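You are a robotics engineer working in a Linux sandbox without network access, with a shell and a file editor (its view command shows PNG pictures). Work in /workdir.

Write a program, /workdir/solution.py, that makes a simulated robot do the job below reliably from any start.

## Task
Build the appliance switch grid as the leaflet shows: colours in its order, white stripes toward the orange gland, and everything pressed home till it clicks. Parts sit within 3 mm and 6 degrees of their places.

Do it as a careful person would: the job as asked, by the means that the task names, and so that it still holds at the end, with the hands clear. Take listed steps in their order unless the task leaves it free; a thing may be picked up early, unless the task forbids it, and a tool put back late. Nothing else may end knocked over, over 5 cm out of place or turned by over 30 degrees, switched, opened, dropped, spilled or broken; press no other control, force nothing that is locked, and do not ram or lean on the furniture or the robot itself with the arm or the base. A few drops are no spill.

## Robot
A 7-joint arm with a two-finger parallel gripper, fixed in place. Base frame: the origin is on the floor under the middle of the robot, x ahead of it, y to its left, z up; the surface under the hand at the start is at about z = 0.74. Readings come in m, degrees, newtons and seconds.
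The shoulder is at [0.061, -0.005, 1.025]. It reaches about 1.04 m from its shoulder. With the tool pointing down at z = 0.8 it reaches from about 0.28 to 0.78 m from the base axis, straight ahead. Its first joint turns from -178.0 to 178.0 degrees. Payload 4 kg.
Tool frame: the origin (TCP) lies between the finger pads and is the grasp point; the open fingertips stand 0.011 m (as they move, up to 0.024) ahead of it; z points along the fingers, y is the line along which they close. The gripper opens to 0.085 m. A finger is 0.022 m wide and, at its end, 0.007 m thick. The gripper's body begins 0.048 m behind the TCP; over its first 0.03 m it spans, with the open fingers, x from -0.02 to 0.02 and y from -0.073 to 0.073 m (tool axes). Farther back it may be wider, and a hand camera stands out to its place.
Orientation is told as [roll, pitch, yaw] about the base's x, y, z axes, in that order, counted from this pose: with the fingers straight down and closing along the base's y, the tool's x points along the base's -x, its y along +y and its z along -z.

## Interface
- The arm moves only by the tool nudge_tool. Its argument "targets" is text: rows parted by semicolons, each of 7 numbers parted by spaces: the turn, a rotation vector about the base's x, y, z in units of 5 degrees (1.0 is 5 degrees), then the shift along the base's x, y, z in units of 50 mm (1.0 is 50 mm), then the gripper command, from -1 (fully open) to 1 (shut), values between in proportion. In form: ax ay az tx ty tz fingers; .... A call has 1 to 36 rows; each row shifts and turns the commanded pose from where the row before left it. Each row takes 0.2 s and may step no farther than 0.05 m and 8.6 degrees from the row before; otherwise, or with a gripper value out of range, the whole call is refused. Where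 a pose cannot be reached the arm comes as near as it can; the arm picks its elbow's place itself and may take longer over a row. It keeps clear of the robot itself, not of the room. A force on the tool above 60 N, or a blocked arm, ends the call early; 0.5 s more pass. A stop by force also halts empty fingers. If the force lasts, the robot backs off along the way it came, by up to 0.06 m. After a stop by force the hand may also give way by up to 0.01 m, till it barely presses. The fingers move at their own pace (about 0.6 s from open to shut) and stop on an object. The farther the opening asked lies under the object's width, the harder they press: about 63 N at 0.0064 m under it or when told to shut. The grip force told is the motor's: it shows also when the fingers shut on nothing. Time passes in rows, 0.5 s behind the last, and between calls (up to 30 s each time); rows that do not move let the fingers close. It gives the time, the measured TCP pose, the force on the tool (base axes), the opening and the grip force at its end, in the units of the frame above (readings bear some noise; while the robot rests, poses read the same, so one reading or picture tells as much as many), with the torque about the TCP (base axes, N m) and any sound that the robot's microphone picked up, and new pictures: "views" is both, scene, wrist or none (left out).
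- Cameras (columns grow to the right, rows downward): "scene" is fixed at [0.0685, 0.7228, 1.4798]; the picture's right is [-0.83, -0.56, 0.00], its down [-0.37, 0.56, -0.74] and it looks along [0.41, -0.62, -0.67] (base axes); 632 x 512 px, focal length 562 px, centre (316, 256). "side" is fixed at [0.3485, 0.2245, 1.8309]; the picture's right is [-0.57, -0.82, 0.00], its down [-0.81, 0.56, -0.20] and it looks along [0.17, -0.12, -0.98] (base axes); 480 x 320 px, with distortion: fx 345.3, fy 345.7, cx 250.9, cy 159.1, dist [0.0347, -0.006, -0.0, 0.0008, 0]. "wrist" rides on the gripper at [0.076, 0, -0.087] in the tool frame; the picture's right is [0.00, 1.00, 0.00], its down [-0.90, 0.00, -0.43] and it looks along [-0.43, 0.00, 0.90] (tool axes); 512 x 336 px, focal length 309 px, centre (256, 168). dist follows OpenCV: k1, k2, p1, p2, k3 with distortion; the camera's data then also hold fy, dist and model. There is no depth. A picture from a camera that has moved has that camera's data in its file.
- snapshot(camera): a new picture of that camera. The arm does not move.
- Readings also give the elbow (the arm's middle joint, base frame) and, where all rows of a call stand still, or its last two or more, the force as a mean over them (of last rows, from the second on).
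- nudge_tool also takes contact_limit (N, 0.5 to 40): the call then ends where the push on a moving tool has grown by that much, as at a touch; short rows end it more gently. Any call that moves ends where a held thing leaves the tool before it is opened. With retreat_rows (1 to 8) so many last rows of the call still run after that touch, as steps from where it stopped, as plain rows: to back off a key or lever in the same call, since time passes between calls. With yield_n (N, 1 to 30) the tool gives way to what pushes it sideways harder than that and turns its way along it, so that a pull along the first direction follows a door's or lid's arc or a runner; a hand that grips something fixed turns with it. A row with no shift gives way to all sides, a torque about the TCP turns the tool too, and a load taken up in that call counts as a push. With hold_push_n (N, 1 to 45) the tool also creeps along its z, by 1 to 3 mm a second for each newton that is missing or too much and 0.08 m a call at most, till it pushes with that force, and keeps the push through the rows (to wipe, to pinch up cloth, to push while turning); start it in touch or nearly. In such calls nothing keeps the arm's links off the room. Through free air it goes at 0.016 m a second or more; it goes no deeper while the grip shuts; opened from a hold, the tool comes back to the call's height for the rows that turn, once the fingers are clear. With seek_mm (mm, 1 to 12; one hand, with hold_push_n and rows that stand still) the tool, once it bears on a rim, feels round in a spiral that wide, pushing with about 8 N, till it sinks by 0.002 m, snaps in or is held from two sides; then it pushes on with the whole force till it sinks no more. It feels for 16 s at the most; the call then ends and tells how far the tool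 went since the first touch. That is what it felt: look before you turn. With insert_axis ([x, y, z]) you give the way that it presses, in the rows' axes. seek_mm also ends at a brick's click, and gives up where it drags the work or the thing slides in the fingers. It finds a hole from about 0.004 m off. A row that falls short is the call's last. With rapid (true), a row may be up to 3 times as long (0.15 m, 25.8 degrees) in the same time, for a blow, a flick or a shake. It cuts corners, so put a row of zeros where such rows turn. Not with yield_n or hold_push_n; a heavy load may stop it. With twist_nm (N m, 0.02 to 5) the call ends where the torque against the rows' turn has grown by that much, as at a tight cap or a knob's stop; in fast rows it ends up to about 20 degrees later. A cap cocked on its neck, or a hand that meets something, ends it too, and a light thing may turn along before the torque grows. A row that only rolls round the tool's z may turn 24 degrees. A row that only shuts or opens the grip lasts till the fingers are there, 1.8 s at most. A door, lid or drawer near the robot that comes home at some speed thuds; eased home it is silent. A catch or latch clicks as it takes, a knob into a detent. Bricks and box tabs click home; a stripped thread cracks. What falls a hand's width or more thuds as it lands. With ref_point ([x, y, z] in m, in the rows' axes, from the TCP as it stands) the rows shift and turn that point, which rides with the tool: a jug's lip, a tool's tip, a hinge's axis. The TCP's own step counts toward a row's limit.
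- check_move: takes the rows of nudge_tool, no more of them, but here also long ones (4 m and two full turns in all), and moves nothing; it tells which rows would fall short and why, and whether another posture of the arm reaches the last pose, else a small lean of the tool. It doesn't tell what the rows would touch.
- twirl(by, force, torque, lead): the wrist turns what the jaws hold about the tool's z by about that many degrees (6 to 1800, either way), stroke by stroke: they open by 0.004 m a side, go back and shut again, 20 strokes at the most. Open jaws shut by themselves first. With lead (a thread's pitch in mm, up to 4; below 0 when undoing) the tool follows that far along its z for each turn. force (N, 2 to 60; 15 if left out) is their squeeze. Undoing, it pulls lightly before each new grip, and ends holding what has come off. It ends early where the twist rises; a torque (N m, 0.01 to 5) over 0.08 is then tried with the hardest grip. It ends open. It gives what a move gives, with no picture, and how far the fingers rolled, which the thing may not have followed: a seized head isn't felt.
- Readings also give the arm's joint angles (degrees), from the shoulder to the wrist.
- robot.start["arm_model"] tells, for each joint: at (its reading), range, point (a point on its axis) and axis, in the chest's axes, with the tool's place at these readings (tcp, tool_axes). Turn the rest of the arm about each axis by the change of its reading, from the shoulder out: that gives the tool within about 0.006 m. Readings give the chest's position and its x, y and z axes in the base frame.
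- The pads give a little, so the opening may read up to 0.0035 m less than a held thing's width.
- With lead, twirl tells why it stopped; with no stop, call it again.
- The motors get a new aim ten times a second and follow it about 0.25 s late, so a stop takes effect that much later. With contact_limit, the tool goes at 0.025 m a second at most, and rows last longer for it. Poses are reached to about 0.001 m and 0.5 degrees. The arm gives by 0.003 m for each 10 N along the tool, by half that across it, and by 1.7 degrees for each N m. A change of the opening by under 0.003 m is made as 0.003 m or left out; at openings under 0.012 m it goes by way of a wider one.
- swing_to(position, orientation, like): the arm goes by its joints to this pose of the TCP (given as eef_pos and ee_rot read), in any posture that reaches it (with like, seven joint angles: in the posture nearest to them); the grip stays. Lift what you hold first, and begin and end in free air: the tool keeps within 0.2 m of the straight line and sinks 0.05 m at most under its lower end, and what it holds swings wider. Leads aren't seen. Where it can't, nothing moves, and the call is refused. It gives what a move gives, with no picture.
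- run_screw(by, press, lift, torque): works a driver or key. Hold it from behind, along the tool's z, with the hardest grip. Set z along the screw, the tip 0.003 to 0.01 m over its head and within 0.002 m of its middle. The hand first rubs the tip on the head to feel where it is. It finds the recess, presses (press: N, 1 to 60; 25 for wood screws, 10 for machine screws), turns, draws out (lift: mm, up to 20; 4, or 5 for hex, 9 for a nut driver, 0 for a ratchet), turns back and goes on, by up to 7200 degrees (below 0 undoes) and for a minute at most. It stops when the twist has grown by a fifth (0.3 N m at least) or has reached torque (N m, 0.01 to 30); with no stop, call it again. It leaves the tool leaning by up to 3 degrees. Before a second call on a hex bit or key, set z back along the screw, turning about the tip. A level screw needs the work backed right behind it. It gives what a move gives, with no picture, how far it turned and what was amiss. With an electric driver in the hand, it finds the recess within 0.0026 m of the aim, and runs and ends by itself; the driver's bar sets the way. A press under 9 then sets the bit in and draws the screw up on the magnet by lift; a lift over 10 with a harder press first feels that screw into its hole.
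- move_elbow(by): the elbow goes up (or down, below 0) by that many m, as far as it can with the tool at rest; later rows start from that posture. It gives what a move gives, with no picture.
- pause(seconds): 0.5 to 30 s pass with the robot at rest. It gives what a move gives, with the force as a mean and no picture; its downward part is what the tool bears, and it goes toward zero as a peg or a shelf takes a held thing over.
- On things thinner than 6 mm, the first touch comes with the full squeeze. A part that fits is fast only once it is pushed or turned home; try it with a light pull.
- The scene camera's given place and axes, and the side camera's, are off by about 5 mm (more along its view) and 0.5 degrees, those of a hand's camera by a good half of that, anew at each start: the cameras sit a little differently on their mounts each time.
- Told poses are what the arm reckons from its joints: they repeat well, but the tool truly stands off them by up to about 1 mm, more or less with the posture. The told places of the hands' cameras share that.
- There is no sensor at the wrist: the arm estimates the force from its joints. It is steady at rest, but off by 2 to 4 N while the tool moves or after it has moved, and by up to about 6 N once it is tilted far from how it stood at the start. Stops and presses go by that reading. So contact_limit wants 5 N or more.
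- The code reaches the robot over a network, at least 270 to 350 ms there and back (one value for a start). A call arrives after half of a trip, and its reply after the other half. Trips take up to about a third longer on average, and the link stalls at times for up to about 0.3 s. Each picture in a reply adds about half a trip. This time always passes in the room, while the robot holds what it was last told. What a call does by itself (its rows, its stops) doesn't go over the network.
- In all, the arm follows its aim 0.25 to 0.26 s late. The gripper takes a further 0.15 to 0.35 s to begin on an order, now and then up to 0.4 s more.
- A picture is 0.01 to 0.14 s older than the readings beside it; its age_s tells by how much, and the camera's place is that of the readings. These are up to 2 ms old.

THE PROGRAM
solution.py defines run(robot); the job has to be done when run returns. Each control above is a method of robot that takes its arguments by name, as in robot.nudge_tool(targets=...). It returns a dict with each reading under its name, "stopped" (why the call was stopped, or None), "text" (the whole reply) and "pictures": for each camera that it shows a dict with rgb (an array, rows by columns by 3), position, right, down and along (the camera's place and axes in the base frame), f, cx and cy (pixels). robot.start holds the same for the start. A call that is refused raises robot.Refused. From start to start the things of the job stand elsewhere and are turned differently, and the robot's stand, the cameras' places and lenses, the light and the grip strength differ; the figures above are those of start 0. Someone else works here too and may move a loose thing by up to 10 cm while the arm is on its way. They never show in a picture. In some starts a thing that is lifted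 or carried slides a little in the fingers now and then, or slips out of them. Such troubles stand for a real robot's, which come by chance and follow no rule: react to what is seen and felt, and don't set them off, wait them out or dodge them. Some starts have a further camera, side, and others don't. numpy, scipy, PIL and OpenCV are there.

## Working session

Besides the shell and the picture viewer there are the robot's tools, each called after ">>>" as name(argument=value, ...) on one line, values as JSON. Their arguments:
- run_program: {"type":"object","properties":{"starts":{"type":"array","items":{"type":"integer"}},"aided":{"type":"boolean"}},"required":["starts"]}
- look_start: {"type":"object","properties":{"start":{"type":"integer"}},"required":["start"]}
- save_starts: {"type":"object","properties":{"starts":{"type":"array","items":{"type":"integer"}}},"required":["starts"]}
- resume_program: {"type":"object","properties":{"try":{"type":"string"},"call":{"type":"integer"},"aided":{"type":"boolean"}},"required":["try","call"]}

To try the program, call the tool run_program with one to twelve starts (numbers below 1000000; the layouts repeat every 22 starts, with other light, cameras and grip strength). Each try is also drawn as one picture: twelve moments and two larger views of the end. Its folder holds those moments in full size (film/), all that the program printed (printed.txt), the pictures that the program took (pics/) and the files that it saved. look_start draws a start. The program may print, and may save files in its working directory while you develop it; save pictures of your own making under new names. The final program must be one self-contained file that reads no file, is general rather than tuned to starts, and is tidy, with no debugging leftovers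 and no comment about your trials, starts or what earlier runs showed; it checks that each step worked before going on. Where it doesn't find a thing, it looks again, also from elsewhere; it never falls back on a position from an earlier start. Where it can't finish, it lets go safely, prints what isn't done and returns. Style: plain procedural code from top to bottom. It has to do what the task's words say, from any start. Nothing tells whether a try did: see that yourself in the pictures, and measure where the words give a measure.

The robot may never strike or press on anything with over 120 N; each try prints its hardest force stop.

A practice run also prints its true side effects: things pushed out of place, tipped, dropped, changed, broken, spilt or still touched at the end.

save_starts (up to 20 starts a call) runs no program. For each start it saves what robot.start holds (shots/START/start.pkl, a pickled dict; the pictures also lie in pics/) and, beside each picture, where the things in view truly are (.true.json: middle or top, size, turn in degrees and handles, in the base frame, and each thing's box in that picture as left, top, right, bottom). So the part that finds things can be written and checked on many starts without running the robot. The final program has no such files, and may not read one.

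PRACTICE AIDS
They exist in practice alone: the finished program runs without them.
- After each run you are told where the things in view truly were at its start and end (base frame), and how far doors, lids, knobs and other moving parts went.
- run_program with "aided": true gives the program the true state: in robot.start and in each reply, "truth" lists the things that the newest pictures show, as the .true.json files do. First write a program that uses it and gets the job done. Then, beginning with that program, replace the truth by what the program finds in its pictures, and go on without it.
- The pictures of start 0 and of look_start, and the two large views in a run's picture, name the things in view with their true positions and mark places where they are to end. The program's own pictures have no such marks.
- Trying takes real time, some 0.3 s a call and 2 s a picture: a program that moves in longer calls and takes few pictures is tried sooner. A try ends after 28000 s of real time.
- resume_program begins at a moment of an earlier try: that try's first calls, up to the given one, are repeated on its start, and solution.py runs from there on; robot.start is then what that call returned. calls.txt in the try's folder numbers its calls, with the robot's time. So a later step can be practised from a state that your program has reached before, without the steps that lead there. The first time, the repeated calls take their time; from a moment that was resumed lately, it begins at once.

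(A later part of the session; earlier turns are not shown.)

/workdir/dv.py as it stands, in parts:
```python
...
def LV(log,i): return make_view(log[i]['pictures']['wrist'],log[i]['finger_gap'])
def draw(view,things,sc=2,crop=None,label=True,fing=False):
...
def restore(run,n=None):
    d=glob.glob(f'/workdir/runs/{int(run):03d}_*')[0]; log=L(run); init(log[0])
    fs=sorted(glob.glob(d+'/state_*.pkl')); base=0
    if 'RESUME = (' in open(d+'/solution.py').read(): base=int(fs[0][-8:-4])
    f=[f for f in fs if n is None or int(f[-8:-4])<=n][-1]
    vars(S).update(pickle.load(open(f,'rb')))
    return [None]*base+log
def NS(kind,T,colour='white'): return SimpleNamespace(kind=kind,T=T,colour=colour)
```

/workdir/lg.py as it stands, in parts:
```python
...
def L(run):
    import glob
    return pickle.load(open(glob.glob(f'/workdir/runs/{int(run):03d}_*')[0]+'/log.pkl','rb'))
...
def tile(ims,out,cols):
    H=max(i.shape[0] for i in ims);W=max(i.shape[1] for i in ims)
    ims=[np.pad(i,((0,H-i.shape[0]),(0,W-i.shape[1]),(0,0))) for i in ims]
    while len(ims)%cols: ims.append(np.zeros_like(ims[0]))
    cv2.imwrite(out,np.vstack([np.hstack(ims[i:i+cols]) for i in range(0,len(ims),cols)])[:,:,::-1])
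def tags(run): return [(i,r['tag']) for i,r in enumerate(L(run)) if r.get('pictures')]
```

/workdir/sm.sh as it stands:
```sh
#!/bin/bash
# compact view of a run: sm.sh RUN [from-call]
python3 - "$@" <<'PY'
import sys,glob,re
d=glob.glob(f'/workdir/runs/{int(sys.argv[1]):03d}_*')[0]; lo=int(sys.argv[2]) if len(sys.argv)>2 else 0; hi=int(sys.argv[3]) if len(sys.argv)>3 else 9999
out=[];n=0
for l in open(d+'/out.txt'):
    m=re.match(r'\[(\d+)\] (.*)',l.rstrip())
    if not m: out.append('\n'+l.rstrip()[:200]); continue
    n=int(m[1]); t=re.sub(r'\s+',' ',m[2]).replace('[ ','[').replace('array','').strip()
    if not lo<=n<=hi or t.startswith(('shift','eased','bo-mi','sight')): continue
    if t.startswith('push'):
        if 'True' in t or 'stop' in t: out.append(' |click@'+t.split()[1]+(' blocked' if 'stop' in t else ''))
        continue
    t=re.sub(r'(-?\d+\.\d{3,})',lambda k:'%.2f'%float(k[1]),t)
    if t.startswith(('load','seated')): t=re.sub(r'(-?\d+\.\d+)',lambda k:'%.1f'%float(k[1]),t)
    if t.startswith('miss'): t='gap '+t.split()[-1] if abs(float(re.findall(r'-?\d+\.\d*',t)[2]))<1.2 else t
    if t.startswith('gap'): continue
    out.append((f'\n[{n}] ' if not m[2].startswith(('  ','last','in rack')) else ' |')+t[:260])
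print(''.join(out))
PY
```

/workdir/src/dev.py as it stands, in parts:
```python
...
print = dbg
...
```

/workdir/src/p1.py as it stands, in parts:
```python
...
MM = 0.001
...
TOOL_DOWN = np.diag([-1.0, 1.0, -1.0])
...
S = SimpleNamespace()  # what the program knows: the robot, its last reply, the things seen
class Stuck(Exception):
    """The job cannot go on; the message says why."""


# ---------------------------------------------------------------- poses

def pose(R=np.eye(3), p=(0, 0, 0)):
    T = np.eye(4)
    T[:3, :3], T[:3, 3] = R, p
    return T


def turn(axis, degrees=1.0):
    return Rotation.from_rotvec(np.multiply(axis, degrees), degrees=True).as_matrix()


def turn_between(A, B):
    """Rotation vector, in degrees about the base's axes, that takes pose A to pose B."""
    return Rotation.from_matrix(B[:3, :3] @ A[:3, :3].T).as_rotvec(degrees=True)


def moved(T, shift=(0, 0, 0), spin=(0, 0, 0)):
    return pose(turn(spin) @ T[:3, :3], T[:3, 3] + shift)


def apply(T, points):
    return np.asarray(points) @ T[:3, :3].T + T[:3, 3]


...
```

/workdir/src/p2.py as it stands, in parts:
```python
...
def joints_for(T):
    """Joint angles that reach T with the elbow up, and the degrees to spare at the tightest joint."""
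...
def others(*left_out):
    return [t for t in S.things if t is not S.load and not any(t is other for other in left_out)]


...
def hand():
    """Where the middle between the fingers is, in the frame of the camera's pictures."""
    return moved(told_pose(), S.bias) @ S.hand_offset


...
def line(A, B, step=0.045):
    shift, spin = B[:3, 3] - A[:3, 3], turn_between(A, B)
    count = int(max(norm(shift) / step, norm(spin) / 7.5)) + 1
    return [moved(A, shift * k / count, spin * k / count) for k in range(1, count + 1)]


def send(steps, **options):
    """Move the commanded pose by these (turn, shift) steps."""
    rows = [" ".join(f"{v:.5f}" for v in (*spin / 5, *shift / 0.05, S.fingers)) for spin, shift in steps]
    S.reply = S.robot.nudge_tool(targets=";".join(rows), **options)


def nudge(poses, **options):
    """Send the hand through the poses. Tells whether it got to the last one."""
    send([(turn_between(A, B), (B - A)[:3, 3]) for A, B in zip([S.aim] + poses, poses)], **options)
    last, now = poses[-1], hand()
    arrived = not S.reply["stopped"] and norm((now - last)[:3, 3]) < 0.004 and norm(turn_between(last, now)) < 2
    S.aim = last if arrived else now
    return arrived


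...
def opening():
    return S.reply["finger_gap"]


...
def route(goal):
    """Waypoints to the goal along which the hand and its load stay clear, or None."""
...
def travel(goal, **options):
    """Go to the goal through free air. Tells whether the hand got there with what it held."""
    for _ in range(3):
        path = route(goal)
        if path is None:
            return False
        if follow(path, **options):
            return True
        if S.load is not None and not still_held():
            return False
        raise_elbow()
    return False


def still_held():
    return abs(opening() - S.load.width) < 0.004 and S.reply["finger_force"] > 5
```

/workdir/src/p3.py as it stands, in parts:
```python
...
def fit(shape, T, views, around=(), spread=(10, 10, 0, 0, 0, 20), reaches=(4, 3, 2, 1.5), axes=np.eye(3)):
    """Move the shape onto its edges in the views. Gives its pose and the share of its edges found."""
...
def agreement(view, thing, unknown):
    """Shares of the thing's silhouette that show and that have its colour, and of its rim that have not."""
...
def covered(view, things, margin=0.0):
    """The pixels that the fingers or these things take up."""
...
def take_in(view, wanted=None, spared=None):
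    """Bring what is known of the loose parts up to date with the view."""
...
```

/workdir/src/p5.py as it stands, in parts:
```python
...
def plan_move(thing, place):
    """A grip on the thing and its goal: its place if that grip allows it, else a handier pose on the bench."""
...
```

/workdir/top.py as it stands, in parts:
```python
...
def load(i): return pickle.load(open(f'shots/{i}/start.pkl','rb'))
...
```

```bash
cd /workdir && cat src/p6.py; cat dv.py lg.py tr.py
```

```text
# ---------------------------------------------------------------- picking up and putting down

def name_of(thing):
    return f"{thing.colour} {thing.kind}"


def look_at(thing):
    """Check from close by where the loose thing lies. Tells whether it is still there."""
    for skip in (0, 1):
        view = view_of(middle(thing), 0.17 + 1.2 * S.shapes[thing.kind].radius, thing, skip)
        if thing.fixed:
            return stands_in_rack(thing, view)
        take_in(view, wanted=thing)
        if not is_known(thing) or thing.view is view:
            break
    return is_known(thing)


def stands_in_rack(fuse, view):
    S.rack.T, _ = fit(S.shapes["rack"], S.rack.T, [view], others(S.rack), (2, 2, 0, 0, 0, 1))
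    fuse.T, support = fit(S.shapes["fuse"], S.rack.T @ fuse.slot, [view], others(fuse), (0.3, 0.3, 0, 0, 0, 0), (2, 1.5))
    fuse.view = view
    dbg("in rack", round(support, 2))
    return support > 0.3


def candidates(place):
    """The loose things that would suit the place, those seen best and lying nearest first."""
    found = [t for t in S.things if (t.kind, t.colour) == (place.kind, place.colour) and not hasattr(t, "site")]
    return sorted(found, key=lambda t: norm(middle(t) - S.shoulder) - 0.3 * (t.T[2, 2] > 0.9))


def search(place):
    """Look for a part that has gone: first around where it was last known, then over the whole bench."""
    for shift in ((0, 0), (0.09, 0), (0, 0.09), (-0.09, 0), (0, -0.09)):
        for H in itertools.islice(viewpoints(S.last_known * (1, 1, 0) + (*shift, S.bench + 0.09), 0.22), 1):
            view = view_from(H)
            if view is not None:
                take_in(view)
                if candidates(place):
                    return
    for height, shift in ((0.36, 0), (0.36, 9), (0.46, -9)):
        for view in sweep(height, shift):
            take_in(view)
            if candidates(place):
                return
    raise Stuck(f"no loose {name_of(place)} is to be seen")


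def let_go(gap):
    """Open the fingers and draw the hand back along them."""
    set_opening(gap)
    if S.load is not None:
        S.load.T, S.load = hand() @ S.load.held, None
    follow([backed(S.aim, APPROACH)])


def pick_up(thing, grip):
    """Grip the thing after a last look at it, and lift it. Tells whether it is in the hand."""
    hold, shape = grip.hold, S.shapes[thing.kind]
    S.fingers = finger_command(hold.gap)
    if not travel(backed(grip.H, APPROACH)):
        return False
    raise_elbow()
    view = take_view()
    take_in(view, spared=thing)
    if thing.fixed:
        there = stands_in_rack(thing, view)
    else:
        thing.T, _ = fit(shape, thing.T, [thing.view, view], others(thing), (3, 3, 0, 0, 0, 5), (5, 4, 3, 2))
        thing.T, support = fit(shape, thing.T, [view], others(thing), (0.3, 0.3, 0, 0, 0, 0.5), (3, 2, 1.5))
        _, filled, _ = agreement(view, thing, covered(view, others(thing)))
        there = support > 0.3 and filled > 0.5
        dbg("last look", round(support, 2), round(float(filled), 2))
    H = thing.T @ grip.twin @ grip.G
    dbg("  shift", (H - grip.H)[:3, 3] * 1000, "turn", turn_between(grip.H, H))
    if not there or hand_room(H, hold.gap, others(thing))[0] < 0:
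        return False
    follow([backed(H, 0.03)])
    follow([H], 0.004, contact_limit=8)
    miss = (inv(hand()) @ H)[:3, 3]
    if miss[2] < 0.0025:
        set_opening(0)
    dbg("  miss", miss * 1000, "gap", opening())
    if abs(opening() - hold.width) > 0.002:
        let_go(hold.gap)
        return False
    thing.T, thing.fixed = thing.T @ grip.twin, False
    thing.held, thing.hold, thing.width = moved(inv(grip.G), miss * (1, 0, 1)), hold, opening()
    S.load = thing
    follow([moved(S.aim, 0.05 * Z)])
    return still_held()


def measure_load(view):
    """Fit the held part where it sits between the pads; it may have slid or turned there."""
    load, shape, axes = S.load, S.shapes[S.load.kind], view.hand[:3, :3]
    spread = (3, 0.15, 0.4 if load.kind in ROUND else 2, 0.2, 3, 0.2)
    T, support = fit(shape, view.hand @ load.held, [view], (), spread, (5, 4, 3, 2, 1.5), axes)
    change = inv(view.hand) @ T
    dbg("  load", round(support, 2), (change - load.held)[:3, 3] * 1000, turn_between(load.held, change))
    load.held, load.T = change, T
    return support > 0.3


def put_down(goal):
    """Set the held part on the bench at about this pose."""
    load = S.load
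    if not travel(moved(goal @ inv(load.held), 0.05 * Z)):
        return
    view = take_view()
    measure_load(view)
    H = goal @ inv(load.held)
    follow([moved(H, 0.012 * Z)])
    follow([moved(H, -0.004 * Z)], 0.003, contact_limit=6)
    dbg("  down at", (hand() - H)[:3, 3] * 1000)
    let_go(load.hold.gap)
    load.T, load.range = goal, np.inf


# ---------------------------------------------------------------- fitting a part in its place

def sight_error(view, centre):
    """The small shift by which the assembly, around the centre, shows off its known pose in this view."""
    edges = [outline(view, S.shapes[t.kind], t.T, [u for u in S.things if u is not t]) for t in S.assembly]
    points, along = (np.concatenate(column) for column in zip(*edges))
    nearness = 1 / (1 + (norm(points - centre, axis=1) / 0.05) ** 2)
    so_far, error = np.zeros(6), np.eye(4)
    for reach in (5, 4, 3, 2, 1.5):
        offset, weight, slope = match_edges(view, apply(error, points), along, reach)
        rows = motion_rows(slope, points - centre)
        so_far += robust_step(rows, offset, weight * nearness, reach, (1.5, 1.5, 0.7, 0.1, 0.1, 0.3), so_far)
        R = turn(so_far[3:])
        error = pose(R, centre - R @ centre + so_far[:3] * MM)
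    dbg("  sight", so_far, len(points))
    return error


def stripe_side(view, T):
    """How much whiter the rocker of the switch at T is at its +y end than at its -y end, as a logarithm."""
    patch = np.mgrid[-4:4.1:0.5, 5:7.1:0.5, 16:17][..., 0].transpose(1, 2, 0) * MM
    ends = [sample(view.rgb, project(view, apply(T, patch * (1, side, 1)))).min(axis=2).mean() for side in (1, -1)]
    return np.log((ends[0] + 4) / (ends[1] + 4))


def push(force, seat, rows=8, **options):
    """Press toward the seat with this force. Tells whether a click was heard."""
    nudge([S.aim] * rows, hold_push_n=force, insert_axis=[float(v) for v in -seat[:3, 2]], **options)
    return "heard: snap" in S.reply["text"]


def height_over(seat):
    return (hand() @ S.load.held - seat)[2, 3]


def aim_at(seat, height):
    """Hover over the seat, look at the part and the assembly together, and give the seat as it shows."""
    load = S.load
    if not travel(moved(seat @ inv(load.held), height * Z)):
        return None
    raise_elbow()
    view = take_view()
    if not still_held() or not measure_load(view):
        return None
    return sight_error(view, seat[:3, 3]) @ seat


def thread(seat, entry):
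    """Lower the held part into its opening until it meets the catch. Gives the seat as it showed, or None."""
    for attempt in range(4):
        seen = aim_at(seat, entry + 0.012)
        if seen is None:
            return None
        H = seen @ inv(S.load.held)
        follow([moved(H, (entry + 0.003) * Z)])
        follow([moved(H, -0.002 * Z)], 0.003, contact_limit=7)
        dbg("  touch at", round(height_over(seen) * 1000, 1), (hand() - H)[:2, 3] * 1000)
        if attempt and height_over(seen) > entry - 0.003:
            push(10, seen, seek_mm=3)
            push(2, seen)
            dbg("  sought", round(height_over(seen) * 1000, 1), (hand() - H)[:2, 3] * 1000)
        if height_over(seen) < entry - 0.003:
            return seen
        follow([moved(S.aim, 0.012 * Z)])
    return None


def press(stroke):
    """From a light touch, press straight down, harder each time, until a click. Tells whether there was one.

    The arm is springy: each step also takes out the side force and the lean that the last one caused.
    The press ends if the hand sinks well beyond the stroke, as when the part slides in the fingers.
    """
    start, idle, total = hand(), force(), np.zeros((2, 3))
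    outward = (start[:3, 3] - S.shoulder) * (1, 1, 0) / apart(start, pose(p=S.shoulder))
    goals, clicked = [14, 24, 33, 41, 47, 52, 54], False
    while goals and start[2, 3] - hand()[2, 3] < stroke + 0.004:
        goal, felt = goals.pop(0), (force() - idle) * total.any()
        down = (goal - felt[2]) * 0.52 * MM
        step = np.array([turn_between(hand(), start) + down / MM * 0.1 * np.cross(Z, outward),
                         felt * (1, 1, 0) * 0.4 * MM - down * (Z + 0.25 * outward)])
        send([step / 3] * 3 + [0 * step] * 2)
        total = 0 * total if S.reply["stopped"] else total + step  # a stop takes the load off
        dbg("  push", goal, force() - idle, (hand() - start)[:3, 3] * 1000, turn_between(start, hand()), "snap" in S.reply["text"], S.reply["stopped"] or "")
        if "heard: snap" in S.reply["text"] and not clicked:
            goals, clicked = [min(goal, 40)], True
    if total.any():
        total[1] -= (hand() - start)[2, 3] * Z
        send([-total / 3] * 3)
    S.aim = hand()
    dbg("  eased", force() - idle, (hand() - start)[:3, 3] * 1000)
    return clicked


def check_seated(place, seat):
    """Look at the part in its place. Gives how high over it the part stands, or None if it is not there."""
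    view = take_view()
    error = sight_error(view, seat[:3, 3])
    T, support = fit(S.shapes[place.kind], error @ seat, [view], S.assembly, (0.7, 0.7, 2, 0.5, 0.5, 1), (5, 4, 3, 2, 1.5))
    T = inv(error) @ T
    dbg("  seated", round(support, 2), (T - seat)[:3, 3] * 1000, turn_between(seat, T))
    if place.kind == "switch":
        dbg("  stripe", stripe_side(view, error @ place.T))
    return T if support > 0.3 else None


def fit_in(place):
    """Bring the held part home in its place. Tells whether it is."""
    load = S.load
    seat = seat_for(place, load, load.hold, inv(load.held))
    if load.kind == "switch":
        view = take_view()
        measure_load(view)
        side = stripe_side(view, load.T)
        dbg("  stripe", side, stripe_side(load.view, load.picked))
        seat = place.T @ pose(turn(Z, 0 if side > 0 else 180)) if abs(side) > 0.25 else None
    if seat is None:
        return False
    if load.kind == "plate":
        return fit_plate(place, seat)
    seen = thread(seat, ENTRY[load.kind])
    if seen is None:
        return False
    clicked = load.kind == "fuse" or press(height_over(seen))
    let_go(load.width + 0.009)
    T = check_seated(place, seat)
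    if not clicked:
        raise Stuck(f"the {name_of(place)} did not click home")
    forget(load)
    return True


def fit_plate(place, seat):
    """The fingers cannot follow the plate down between the switches: release it just above, then press it home."""
    plate = S.load
    seen = aim_at(seat, 0.024)
    if seen is None:
        return False
    tips = (seen @ inv(plate.held))[2, 3] - tip_ahead(plate.width)
    H = moved(seen @ inv(plate.held), (seen[2, 3] + 0.0225 - tips) * Z)
    follow([moved(H, 0.006 * Z)])
    follow([H], 0.003, contact_limit=7)
    dbg("  release at", round(height_over(seen) * 1000, 1), (hand() - H)[:2, 3] * 1000)
    let_go(plate.width + 0.006)
    for _ in range(4):
        T = check_seated(place, seat)
        H = pose(S.aim[:3, :3], apply(seen, (0, 0, 0.016 + tip_ahead(0))))
        S.fingers = 1
        follow([moved(H, 0.025 * Z)])
        set_opening(0)
        follow([moved(H, -0.002 * Z)], 0.003, contact_limit=6)
        height = (hand() - H)[2, 3]
        dbg("  touch at", height * 1000)
        clicked = False
        if height < 0.003:
            clicked = press(height)
        elif T is not None:
            follow([moved(S.aim, (seat - T)[:3, 3] * (1, 1, 0), turn_between(T, seat) * Z)], 0.001)
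        follow([moved(S.aim, 0.06 * Z)])
        if clicked:
            check_seated(place, seat)
            forget(plate)
            return True
    raise Stuck("the plate did not click home")


# ---------------------------------------------------------------- the job

ENTRY = dict(frame=0.0095, switch=0.024, holder=0.024, fuse=0.0133, cap=0.012)  # height at which a part enters
FUSE_FOR = dict(green="brown", blue="brown", yellow="black", red="red")


def list_places(order):
    """Every part's place in the box, in the order of the leaflet's steps."""
    def place(kind, colour, x, y, z, site=None):
        T = S.box.T @ pose(turn(Z, -90), np.multiply((x, y, z), MM))
        return SimpleNamespace(kind=kind, colour=colour, T=T, fixed=True, site=site)

    ys = (42, 14, -14, -42)
    frames = [place("frame", "grey", x, 0, 46) for x in (30, -30)]
    switches = [place("switch", colour, 30, y, 56, frames[0]) for colour, y in zip(order, ys)]
    holders = [place("holder", "white", -30, y, 56, frames[1]) for y in ys]
    fuses = [place("fuse", FUSE_FOR[colour], -30, y, 56.2, holder) for colour, y, holder in zip(order, ys, holders)]
    caps = [place("cap", "black", -30, y, 69.5, fuse) for y, fuse in zip(ys, fuses)]
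    return frames + switches + holders + fuses + caps + [place("plate", "white", 0, 0, 52)]


def choose(place):
    """A loose part for the place, freshly seen, with a grip on it and its goal."""
    for _ in range(8):
        if not candidates(place):
            search(place)
        thing = candidates(place)[0]
        S.last_known = middle(thing)
        if not look_at(thing):
            forget(thing)
            continue
        grip, goal = plan_move(thing, place)
        if grip is not None:
            return thing, grip, goal
        raise Stuck(f"no grip on the {name_of(place)}")
    raise Stuck(f"the {name_of(place)} cannot be gripped")


def install(place):
    for _ in range(10):
        thing, grip, goal = choose(place)
        dbg(name_of(place), middle(thing), "tilt", round(angle(thing.T[:3, 2], Z)), "grip", round(grip.hold.width * 1000), round(tilt(grip.H)), round(grip.cost, 2),
            "final" if goal is None else (goal[:3, 3], round(angle(goal[:3, 2], Z)), round(tilt(goal @ grip.G))))
        thing.picked = thing.T
        if pick_up(thing, grip):
            if goal is not None:
                put_down(goal)
            elif fit_in(place):
                S.things.append(place)
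                S.assembly.append(place)
                return
        if S.load is not None:
            raise Stuck("holding")
    raise Stuck(f"the {name_of(place)} would not go in")


def set_up(robot):
    S.robot, S.reply, S.fingers = robot, robot.start, -1.0
    S.hand_offset, S.camera_fix, S.hand_cache = np.eye(4), np.eye(4), {}
    S.things, S.load, S.bench, S.bare = [], None, 0.74, np.zeros(BENCH_GRID.shape[:2], bool)
    S.shapes = make_shapes()
    S.holds = make_holds()
    S.mount = inv(told_pose()) @ camera_place(robot.start["pictures"]["wrist"])
    S.sightings, S.bias, S.aim, S.places = [], np.zeros(3), told_pose(), None
    read_arm(robot.start)


def run(robot):
    set_up(robot)
    try:
        S.places = list_places(survey())
        while S.places:
            install(S.places[0])
            S.places.pop(0)
        print("The switch grid is built.")
    except Stuck as reason:
        print(f"Stopped: {reason}.")
    follow([moved(S.aim, 0.08 * Z)])
# offline helpers on top of the real sources
import sys,glob,time,pickle; sys.path.insert(0,'/workdir')
from lg import L,tile,show,tags
for f in sorted(glob.glob('/workdir/src/p[0-9].py')): exec(compile(open(f).read(),f,'exec'))
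np.set_printoptions(precision=4,suppress=True,linewidth=200)
def init(start):
    S.reply=start; S.hand_offset=np.eye(4); S.camera_fix=np.eye(4); S.hand_cache={}; S.things=[]; S.load=None; S.bench=.74; S.bias=np.zeros(3)
    if not hasattr(S,"shapes"): S.shapes=make_shapes(); S.holds=make_holds()
    read_arm(start); S.mount=inv(told_pose())@camera_place(start['pictures']['wrist'])
def LV(log,i): return make_view(log[i]['pictures']['wrist'],log[i]['finger_gap'])
def draw(view,things,sc=2,crop=None,label=True,fing=False):
    im=cv2.resize(view.rgb.astype('u1'),None,fx=sc,fy=sc,interpolation=cv2.INTER_CUBIC); allp=[]
    if fing:
        cs,_=cv2.findContours(cv2.resize(view.fingers,None,fx=sc,fy=sc,interpolation=0),0,1); cv2.drawContours(im,cs,-1,(255,0,255),1)
    for t in things:
        P,_=outline(view,S.shapes[t.kind],t.T,[o for o in things if o is not t])
        if not len(P): continue
        uv=(project(view,P)+.5)*sc-.5; allp.append(uv)
        for p in uv: cv2.circle(im,tuple((p*16).round().astype(int).tolist()),8,(0,255,255),-1,cv2.LINE_AA,4)
        if label and hasattr(t,'merit'): cv2.putText(im,f'{t.kind[:2]}{t.merit:.2f}',tuple(uv.min(0).astype(int).tolist()),0,.4,(0,0,255),1)
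    if crop and allp:
        p=allp[0]; lo=np.maximum(p.min(0)-crop*sc,0).astype(int); hi=(p.max(0)+crop*sc).astype(int); im=im[lo[1]:hi[1],lo[0]:hi[0]]
    return im
def cmap(view):
    c=colours(view); im=np.zeros(view.rgb.shape,'f4')+(120,100,70)
    for n,col in dict(brown=(90,40,0),white=(255,255,255),black=(0,0,0),green=(0,200,0),blue=(0,0,255),red=(255,0,0),yellow=(255,255,0),orange=(255,128,0)).items():
        a=c[n][...,None]; im=im*(1-a)+a*np.array(col)
    return im.astype('u1')
dbg=print
def restore(run,n=None):
    d=glob.glob(f'/workdir/runs/{int(run):03d}_*')[0]; log=L(run); init(log[0])
    fs=sorted(glob.glob(d+'/state_*.pkl')); base=0
    if 'RESUME = (' in open(d+'/solution.py').read(): base=int(fs[0][-8:-4])
    f=[f for f in fs if n is None or int(f[-8:-4])<=n][-1]
    vars(S).update(pickle.load(open(f,'rb')))
    return [None]*base+log
def NS(kind,T,colour='white'): return SimpleNamespace(kind=kind,T=T,colour=colour)
import pickle,sys,numpy as np,cv2
def L(run):
    import glob
    return pickle.load(open(glob.glob(f'/workdir/runs/{int(run):03d}_*')[0]+'/log.pkl','rb'))
def show(run,idx,out='v/a.png',sc=1.5,cols=3,crop=None,rot=False,cam='wrist'):
    log=L(run) if not isinstance(run,list) else run; ims=[]
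    for i in idx:
        im=log[i]['pictures'][cam]['rgb']
        if crop: im=im[crop[1]:crop[3],crop[0]:crop[2]]
        if rot: im=im[::-1,::-1]
        im=cv2.resize(np.ascontiguousarray(im),None,fx=sc,fy=sc,interpolation=cv2.INTER_CUBIC)
        cv2.putText(im,f"{i} {log[i]['tag']}",(4,16),0,0.55,(255,255,0),1); ims.append(im)
    tile(ims,out,cols)
def tile(ims,out,cols):
    H=max(i.shape[0] for i in ims);W=max(i.shape[1] for i in ims)
    ims=[np.pad(i,((0,H-i.shape[0]),(0,W-i.shape[1]),(0,0))) for i in ims]
    while len(ims)%cols: ims.append(np.zeros_like(ims[0]))
    cv2.imwrite(out,np.vstack([np.hstack(ims[i:i+cols]) for i in range(0,len(ims),cols)])[:,:,::-1])
def tags(run): return [(i,r['tag']) for i,r in enumerate(L(run)) if r.get('pictures')]
import json,glob,pickle,numpy as np
def truth(s):
    out={}
    for f in glob.glob(f'/workdir/shots/{s}/pics/*.true.json'):
        for t in json.load(open(f))['things']: out[(t['name'],tuple(t['centre']))]=t
    return list(out.values())
def start(s): return pickle.load(open(f'/workdir/shots/{s}/start.pkl','rb'))
```

```bash
cd /workdir && ls runs/021_start1 | head -50; ./sm.sh 021_start1 170 195
```

```text
calls.txt
film
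film.png
log.pkl
moves.txt
out.txt
pics
printed.txt
solution.py
state_0054.pkl
state_0077.pkl
state_0097.pkl
state_0137.pkl
state_0178.pklTraceback (most recent call last):
  File "<stdin>", line 2, in <module>
ValueError: invalid literal for int() with base 10: '021_start1'
```

```bash
cd /workdir && ./sm.sh 21 130 195; sed -n '178,191p' runs/021_start1/moves.txt | cut -c1-330; python3 -c "
from lg import *
print(tags(21)[-10:])"
```

```text
 |click@41 |seated 0.8 [-0.3 -0.2 0.7] [-0.2 0.1 -0.4] |stripe 0.77
[137] ===== 5 switch blue clock 293.8
[140] blue switch [0.41 0.01 0.75] tilt 85 grip 26 15 0.92 (([0.46, 0.34, 0.76]), 0, 70) |last look 0.78 0.78 |load 0.4 [-0.6 -0.0 0.3] [-0.0 -1.0 -0. ] |down at [0.05 0.43 6.9 ]
[155] blue switch [0.46 0.34 0.76] tilt 0 grip 26 0 0.18 final |last look 0.81 0.8 |load 0.8 [-0.6 0.0 1.2] [0.1 0.7 0.0] |stripe 1.08 0.61 |load 0.7 [0.5 -0.1 -0.7] [0.0 0.1 0. ] |touch at 14.5 [0.55 -0.46] |click@41 |seated 0.7 [-0.5 -0.6 1.3] [-0.1 0.3 -0.3] |stripe 0.57
[178] ===== 6 switch yellow clock 384.2
[181] yellow switch [0.55 0.12 0.75] tilt 85 grip 26 15 2.09 (([0.46, 0.34, 0.76]), 0, 70) |last look 0.77 0.94
[190] Stopped: holding.
[191] real time 414 in calls 380 pictures 46
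178 take_view<check_seated<fit_in  384.2 [0.6995, 0.1624, 0.8691] [0.3, -0.6, 89.8] F [-1.3, 0.9, -0.4] g 0.0357 0.1 q [21, 58, 23, 46, -20, 78, -94] ['taken']
179 send<travel<view_from<view_of<look_at<choose  389.9 [0.539, 0.1214, 0.8558] [0.2, 15.4, -165.8] F [0.8, 1.8, 2.1] g 0.0357 0.1 q [12, 29, -2, 109, 3, 25, -3] 
180 send<set_opening<view_from<view_of<look_at<choose  391.4 [0.5393, 0.1214, 0.856] [0.2, 15.4, -165.8] F [0.86, 1.81, 2.05] g 0.0853 0.1 q [12, 29, -2, 109, 3, 25, -3] 
181 take_view<view_from<view_of<look_at<choose  391.4 [0.5393, 0.1214, 0.856] [0.2, 15.4, -165.8] F [0.9, 1.8, 2.0] g 0.0853 0.1 q [12, 29, -2, 109, 3, 25, -3] ['taken']
182 send<travel<pick_up  401.4 [0.5175, 0.1301, 0.8166] [3.4, -14.2, -23.3] F [0.8, 1.2, -0.2] g 0.0383 0.1 q [0, 37, -29, 111, 51, 32, 90] 
183 send<travel<pick_up  403.0 [0.5161, 0.1305, 0.8117] [-0.2, -14.7, -10.4] F [0.0, 1.8, 0.9] g 0.0383 0.2 q [0, 38, -31, 112, 55, 33, 99] 
184 raise_elbow<pick_up {'by': 0.2} 405.1 [0.5157, 0.1314, 0.8121] [-0.2, -14.7, -10.4] F [-0.7, 1.2, 0.5] g 0.0383 0.1 q [16, 34, -6, 112, 30, 23, 121] ['out of reach, approached as far as the arm can: row 1']
185 take_view<pick_up  405.1 [0.5157, 0.1314, 0.8121] [-0.2, -14.7, -10.4] F [-0.7, 1.2, 0.5] g 0.0383 0.1 q [16, 34, -6, 112, 30, 23, 121] ['taken']
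186 send<pick_up  406.8 [0.5211, 0.1307, 0.7976] [0.2, -14.9, -10.5] F [-0.7, 1.7, 1.1] g 0.0383 0.2 q [16, 36, -5, 112, 31, 20, 120] 
187 send<pick_up {'contact_limit': 8} 409.3 [0.529, 0.1293, 0.7694] [0.2, -14.9, -10.5] F [1.2, 1.3, 0.7] g 0.0383 0.1 q [17, 40, -3, 112, 33, 17, 118] 
188 send<set_opening<pick_up  411.1 [0.5282, 0.1292, 0.7693] [0.1, -15.2, -10.7] F [0.26, 1.02, 0.36] g 0.0261 78.6 q [18, 40, -2, 112, 33, 16, 118] 
189 send<pick_up  412.3 [0.5287, 0.1293, 0.8187] [0.1, -15.2, -10.9] F [-1.4, 1.0, 1.2] g 0.0261 78.5 q [14, 34, -8, 110, 30, 25, 121] 
190 send<travel<put_down  419.4 [0.4894, 0.2732, 0.8409] [48.8, 12.9, -161.1] F [1.1, -1.7, -0.3] g 0.0 63.3 q [83, 65, 52, 80, 0, 65, -34] ['stopped in row 31: the held thing left the tool; the commanded pose is']
191 send  420.6 [0.4893, 0.2729, 0.9219] [48.7, 12.8, -161.0] F [0.5, -1.5, 0.9] g 0.0 62.8 q [83, 58, 54, 78, 4, 71, -30] 
[(140, 'take_view<view_from<view_of<look_at<choose'), (142, 'take_view<pick_up'), (148, 'take_view<put_down'), (155, 'take_view<view_from<view_of<look_at<choose'), (158, 'take_view<pick_up'), (163, 'take_view<fit_in'), (167, 'take_view<aim_at<thread<fit_in'), (178, 'take_view<check_seated<fit_in'), (181, 'take_view<view_from<view_of<look_at<choose'), (185, 'take_view<pick_up')]
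```

```bash
cd /workdir && python3 -c "
from lg import *
log=L(21); print(log[190]['text'])"; ls runs/021_start1/film; tail -5 runs/021_start1/calls.txt | cut -c1-600; cat runs/021_start1/printed.txt | tail
```

```text
clock: 419.4
eef_pos: [0.4894, 0.2732, 0.8409]
ee_rot: [48.8, 12.9, -161.1]
wrist_force: [1.1, -1.7, -0.3]
ft_torque: [0.01, 0.04, -0.26]
finger_gap: 0.0
finger_force: 63.3
joint angles: [83.0, 65.6, 52.7, 80.3, 0.9, 65.1, -34.0]
elbow: [0.1149, 0.382, 1.194]
joints allow a turn about the tool's z of: [180.0, -250.0]
chest position: [0.0, 0.0, 1.0248]
chest axes: [[1.0, 0.0, 0.0], [0.0, 1.0, 0.0], [0.0, 0.0, 1.0]]
stopped in row 31: the held thing left the tool; the commanded pose is now the measured one
00_0s.png
01_25s.png
02_56s.png
03_75s.png
04_110s.png
05_132s.png
06_165s.png
07_197s.png
08_234s.png
09_284s.png
10_360s.png
11_421s.png
187 409.3 s nudge_tool
188 411.1 s nudge_tool
189 412.3 s nudge_tool
190 419.4 s nudge_tool
191 420.6 s nudge_tool
```

View /workdir/runs/021_start1/film.png

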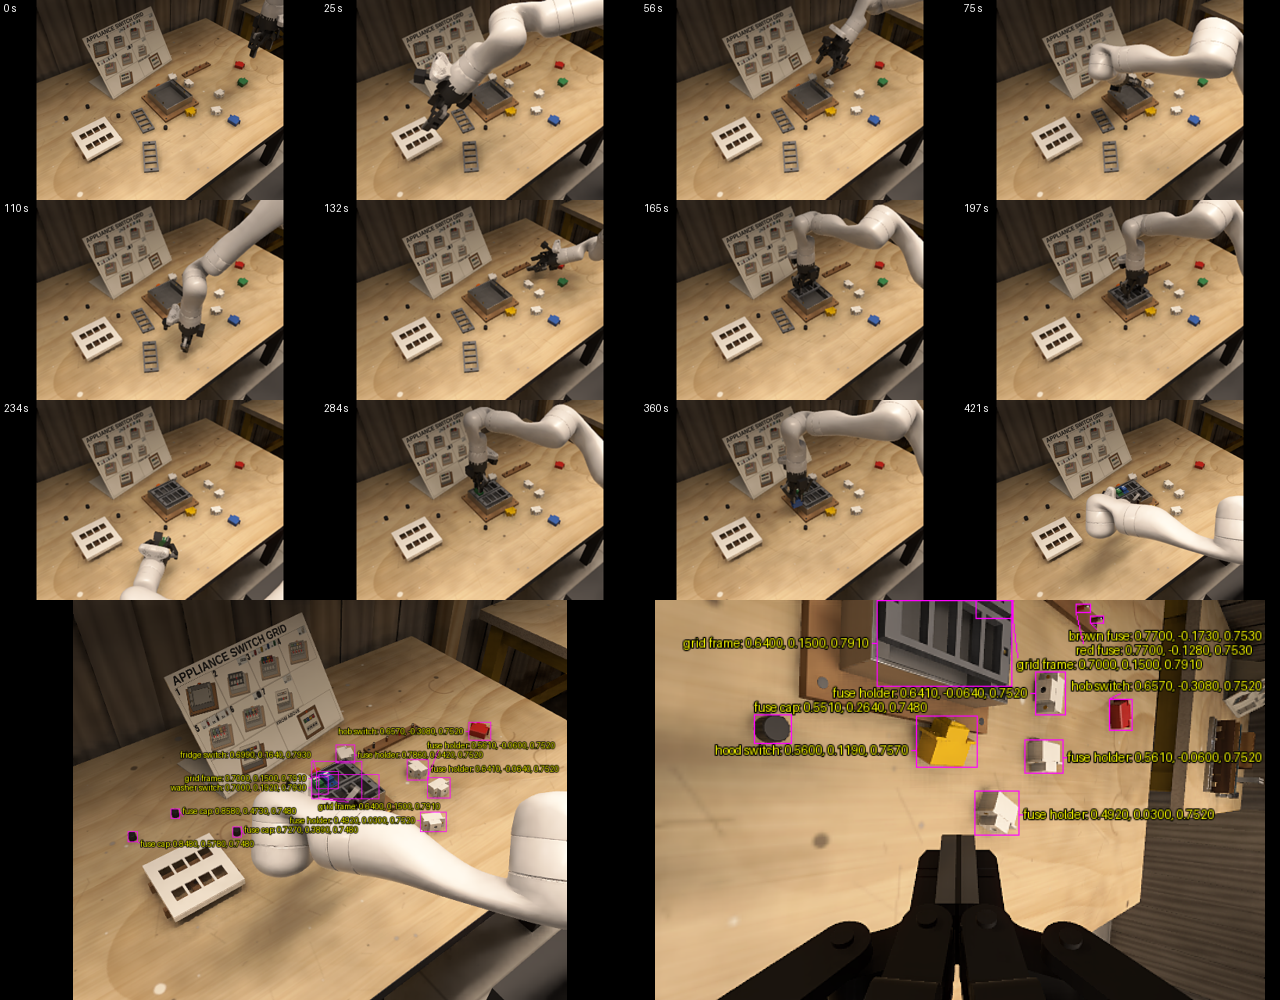

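```bash
cd /workdir && cat > t5.py <<'E'
from dv import *
log=restore(21,178)
S.reply=log[189]
th=[t for t in S.things if t.colour=='yellow'][0]
v=LV(log,181); take_in(v,wanted=th)
grip,goal=plan_move(th,S.places[0])
th.held=inv(grip.G); S.load=th; S.aim=hand()
p=route(moved(goal@grip.G,.05*Z))
poses=[T for A,B in zip([S.aim]+p,p) for T in line(A,B)]
for i,T in enumerate(poses): print(i+1,T[:3,3],Rotation.from_matrix(T[:3,:3]@TOOL_DOWN.T).as_euler('xyz',degrees=True).round(),joints_for(T)[0].round())
E
python3 t5.py | awk 'NR%2==1'
```

```text
1 [0.5288 0.1281 0.8172] [  0. -15. -11.] [ 20.  34.   0. 111.  20.  23. 131.]
3 [0.5244 0.1386 0.8194] [  0. -14. -21.] [ 23.  35.   0. 109.  21.  28. 119.]
5 [0.5204 0.1483 0.8194] [ -0. -14. -31.] [ 25.  36.   0. 106.  22.  32. 106.]
7 [0.5166 0.1574 0.8194] [ -0. -15. -41.] [ 28.  37.   0. 104.  23.  37.  92.]
9 [0.5132 0.1661 0.8195] [  0. -16. -52.] [ 30.  38.   0. 102.  25.  41.  79.]
11 [0.5103 0.1745 0.8195] [  1. -18. -62.] [33. 39.  0. 99. 26. 45. 65.]
13 [0.5077 0.1828 0.8159] [  4. -21. -73.] [35. 41.  0. 97. 28. 48. 51.]
15 [0.5056 0.1912 0.8134] [  8. -22. -85.] [38. 43.  0. 95. 30. 51. 38.]
17 [0.5037 0.1998 0.8215] [ 13. -24. -97.] [40. 44.  0. 93. 32. 56. 24.]
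19 [0.502  0.2089 0.8218] [  20.  -23. -109.] [43. 46.  0. 91. 34. 59. 11.]
21 [0.5004 0.2184 0.8231] [  27.  -21. -121.] [45. 48.  0. 89. 36. 62. -3.]
23 [0.4987 0.2285 0.8254] [  34.  -17. -132.] [ 48.  49.   0.  87.  38.  66. -17.]
25 [0.4968 0.2393 0.8286] [  40.  -11. -141.] [ 50.  51.   0.  85.  40.  69. -31.]
27 [0.4945 0.2509 0.8326] [  44.   -3. -150.] [ 53.  53.   0.  83.  41.  72. -45.]
29 [0.4916 0.2632 0.8373] [  48.    7. -157.] [ 55.  55.   0.  81.  43.  76. -58.]
31 [0.4879 0.2763 0.84  ] [  49.   17. -163.] [ 58.  57.   0.  79.  45.  79. -72.]
33 [0.4832 0.2902 0.8389] [  50.   28. -169.] [ 60.  59.   0.  77.  47.  82. -87.]
35 [0.4773 0.3046 0.8422] [  48.   40. -176.] [  63.   61.    0.   75.   49.   85. -101.]
37 [0.47   0.3197 0.8428] [ 42.  52. 175.] [  66.   64.    0.   73.   51.   88. -115.]
39 [0.4613 0.3351 0.8428] [ 29.  63. 160.] [  68.   66.    0.   70.   53.   91. -129.]
41 [0.4508 0.3508 0.8404] [  0.  70. 130.] [  71.   69.    0.   68.   55.   94. -144.]
```

```bash
cd /workdir && cat > t6.py <<'E'
from dv import *
log=restore(21,137)
th=[t for t in S.things if t.colour=='blue'][0]
S.reply=log[140]; v=LV(log,140); take_in(v,wanted=th)
grip,goal=plan_move(th,S.places[0])
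held=inv(grip.G); v=LV(log,148); shape=S.shapes['switch']
ims=[draw(v,[NS('switch',v.hand@held)],3,30)]
res=[]
t0=time.time()
axes=v.hand[:3,:3]; T0=v.hand@held; c=apply(T0,shape.middle); ray=(c-v.T[:3,3]); across=np.cross(ray,axes[:,1]); across/=norm(across)
for d in np.arange(-12,12.1,3):
  for a in (-16,0,16):
    R=turn(axes[:,1],a); T=pose(R,c-R@c+across*d*MM)@T0
    T,s=fit(shape,T,[v],(),(5,.15,5,.2,8,.2),(6,5,4,3,2,1.5),axes)
    ch=inv(v.hand)@T
    res.append((s,d,a,(ch-held)[:3,3]*1000,turn_between(held,ch),T))
print(time.time()-t0)
res.sort(key=lambda r:-r[0])
for r in res[:8]: print(r[:5])
ims.append(draw(v,[NS('switch',res[0][5])],3,30))
tile(ims,'v/a.png',2)
print(v.hand[:3,:3].T@-Z)
E
python3 t6.py
```

```text
0.16546630859375
(np.float64(0.8058539940852363), np.float64(3.0), 0, array([-6.2996, -0.1084,  2.0412]), array([ 0.0159, -0.5378, -0.1011]))
(np.float64(0.6284087166472843), np.float64(6.0), 0, array([-3.3855, -0.2901, -1.7638]), array([-0.0552,  2.6496, -0.1318]))
(np.float64(0.5890183439024406), np.float64(9.0), -16, array([-6.8366, -0.148 , -4.3618]), array([  0.0018, -17.3537,  -0.0897]))
(np.float64(0.5839585623085601), np.float64(6.0), -16, array([-6.4757, -0.0963, -0.4644]), array([  0.0095, -16.936 ,  -0.0716]))
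(np.float64(0.5509764640856778), np.float64(0.0), 16, array([-2.5383,  0.0729,  1.601 ]), array([ 0.0054, 19.7552,  0.0315]))
(np.float64(0.48447690302984786), np.float64(-3.0), 16, array([0.4234, 0.0697, 1.0406]), array([ 0.0335, 15.0688,  0.0231]))
(np.float64(0.45317911117409465), np.float64(9.0), 16, array([-4.3843, -0.0703, -9.6216]), array([-0.0122, 21.447 , -0.0329]))
(np.float64(0.44550058098372275), np.float64(3.0), -16, array([-6.0694, -0.1158,  1.211 ]), array([ -0.0158, -20.081 ,  -0.0567]))
[-0.9394 -0.0026  0.3428]
```

View /workdir/v/a.png

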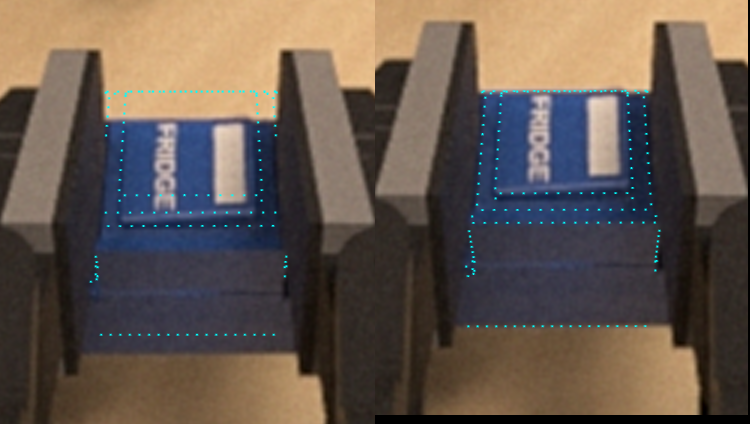

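```bash
cd /workdir && mkdir -p old && cp -r src old/src_a && python3 - <<'E'
import re
def sub(f,a,b,n=1):
    s=open(f).read(); assert a in s,(f,a); open(f,'w').write(s.replace(a,b,n))
sub('src/p1.py','''    """The job cannot go on; the message says why."""
''','''    """The job cannot go on; the message says why."""


class Dropped(Exception):
    """The held part has left the fingers."""
''')
sub('src/p2.py','''    S.reply = S.robot.nudge_tool(targets=";".join(rows), **options)
''','''    S.reply = S.robot.nudge_tool(targets=";".join(rows), **options)
    S.clicks += "heard: snap" in S.reply["text"]
    if S.load is not None and (opening() < 0.002 or "left the tool" in S.reply["text"]):
        S.aim = hand()
        raise Dropped
''')
sub('src/p2.py','''    send([(turn_between(A, B), (B - A)[:3, 3]) for A, B in zip([S.aim] + poses, poses)], **options)
''','''    if S.load is not None:
        S.load.trail.append([T[:3, 3] for T in [S.aim] + poses])
    send([(turn_between(A, B), (B - A)[:3, 3]) for A, B in zip([S.aim] + poses, poses)], **options)
''')
sub('src/p2.py','''        if S.load is not None and not still_held():
            return False
''','')
sub('src/p2.py','''

def still_held():
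    return abs(opening() - S.load.width) < 0.004 and S.reply["finger_force"] > 5
''','')
sub('src/p2.py','''    """Go to the goal through free air. Tells whether the hand got there with what it held."""''','''    """Go to the goal through free air. Tells whether the hand got there."""''')
E
cat > t7.py <<'E'
from dv import *
log=restore(21,178)
for i in (140,155,181):
    v=LV(log,i); S.reply=log[i]; 
    for t in others():
        if not t.fixed and agreement(v,t,covered(v,others(t)))[0]>.8:
            take_in(v,wanted=t); print(i,t.kind,t.colour,round(t.range,2),round(t.merit,2),round(t.support,2),round(t.filled,2),round(t.framed,2))
E
python3 t7.py
```

```text
140 holder white 0.25 1.64 0.74 0.94 0.95
155 cap black 0.25 1.68 0.82 0.86 1.0
181 cap black 0.25 1.57 0.76 0.86 0.95
181 switch yellow 0.21 1.72 0.8 0.95 0.96
```

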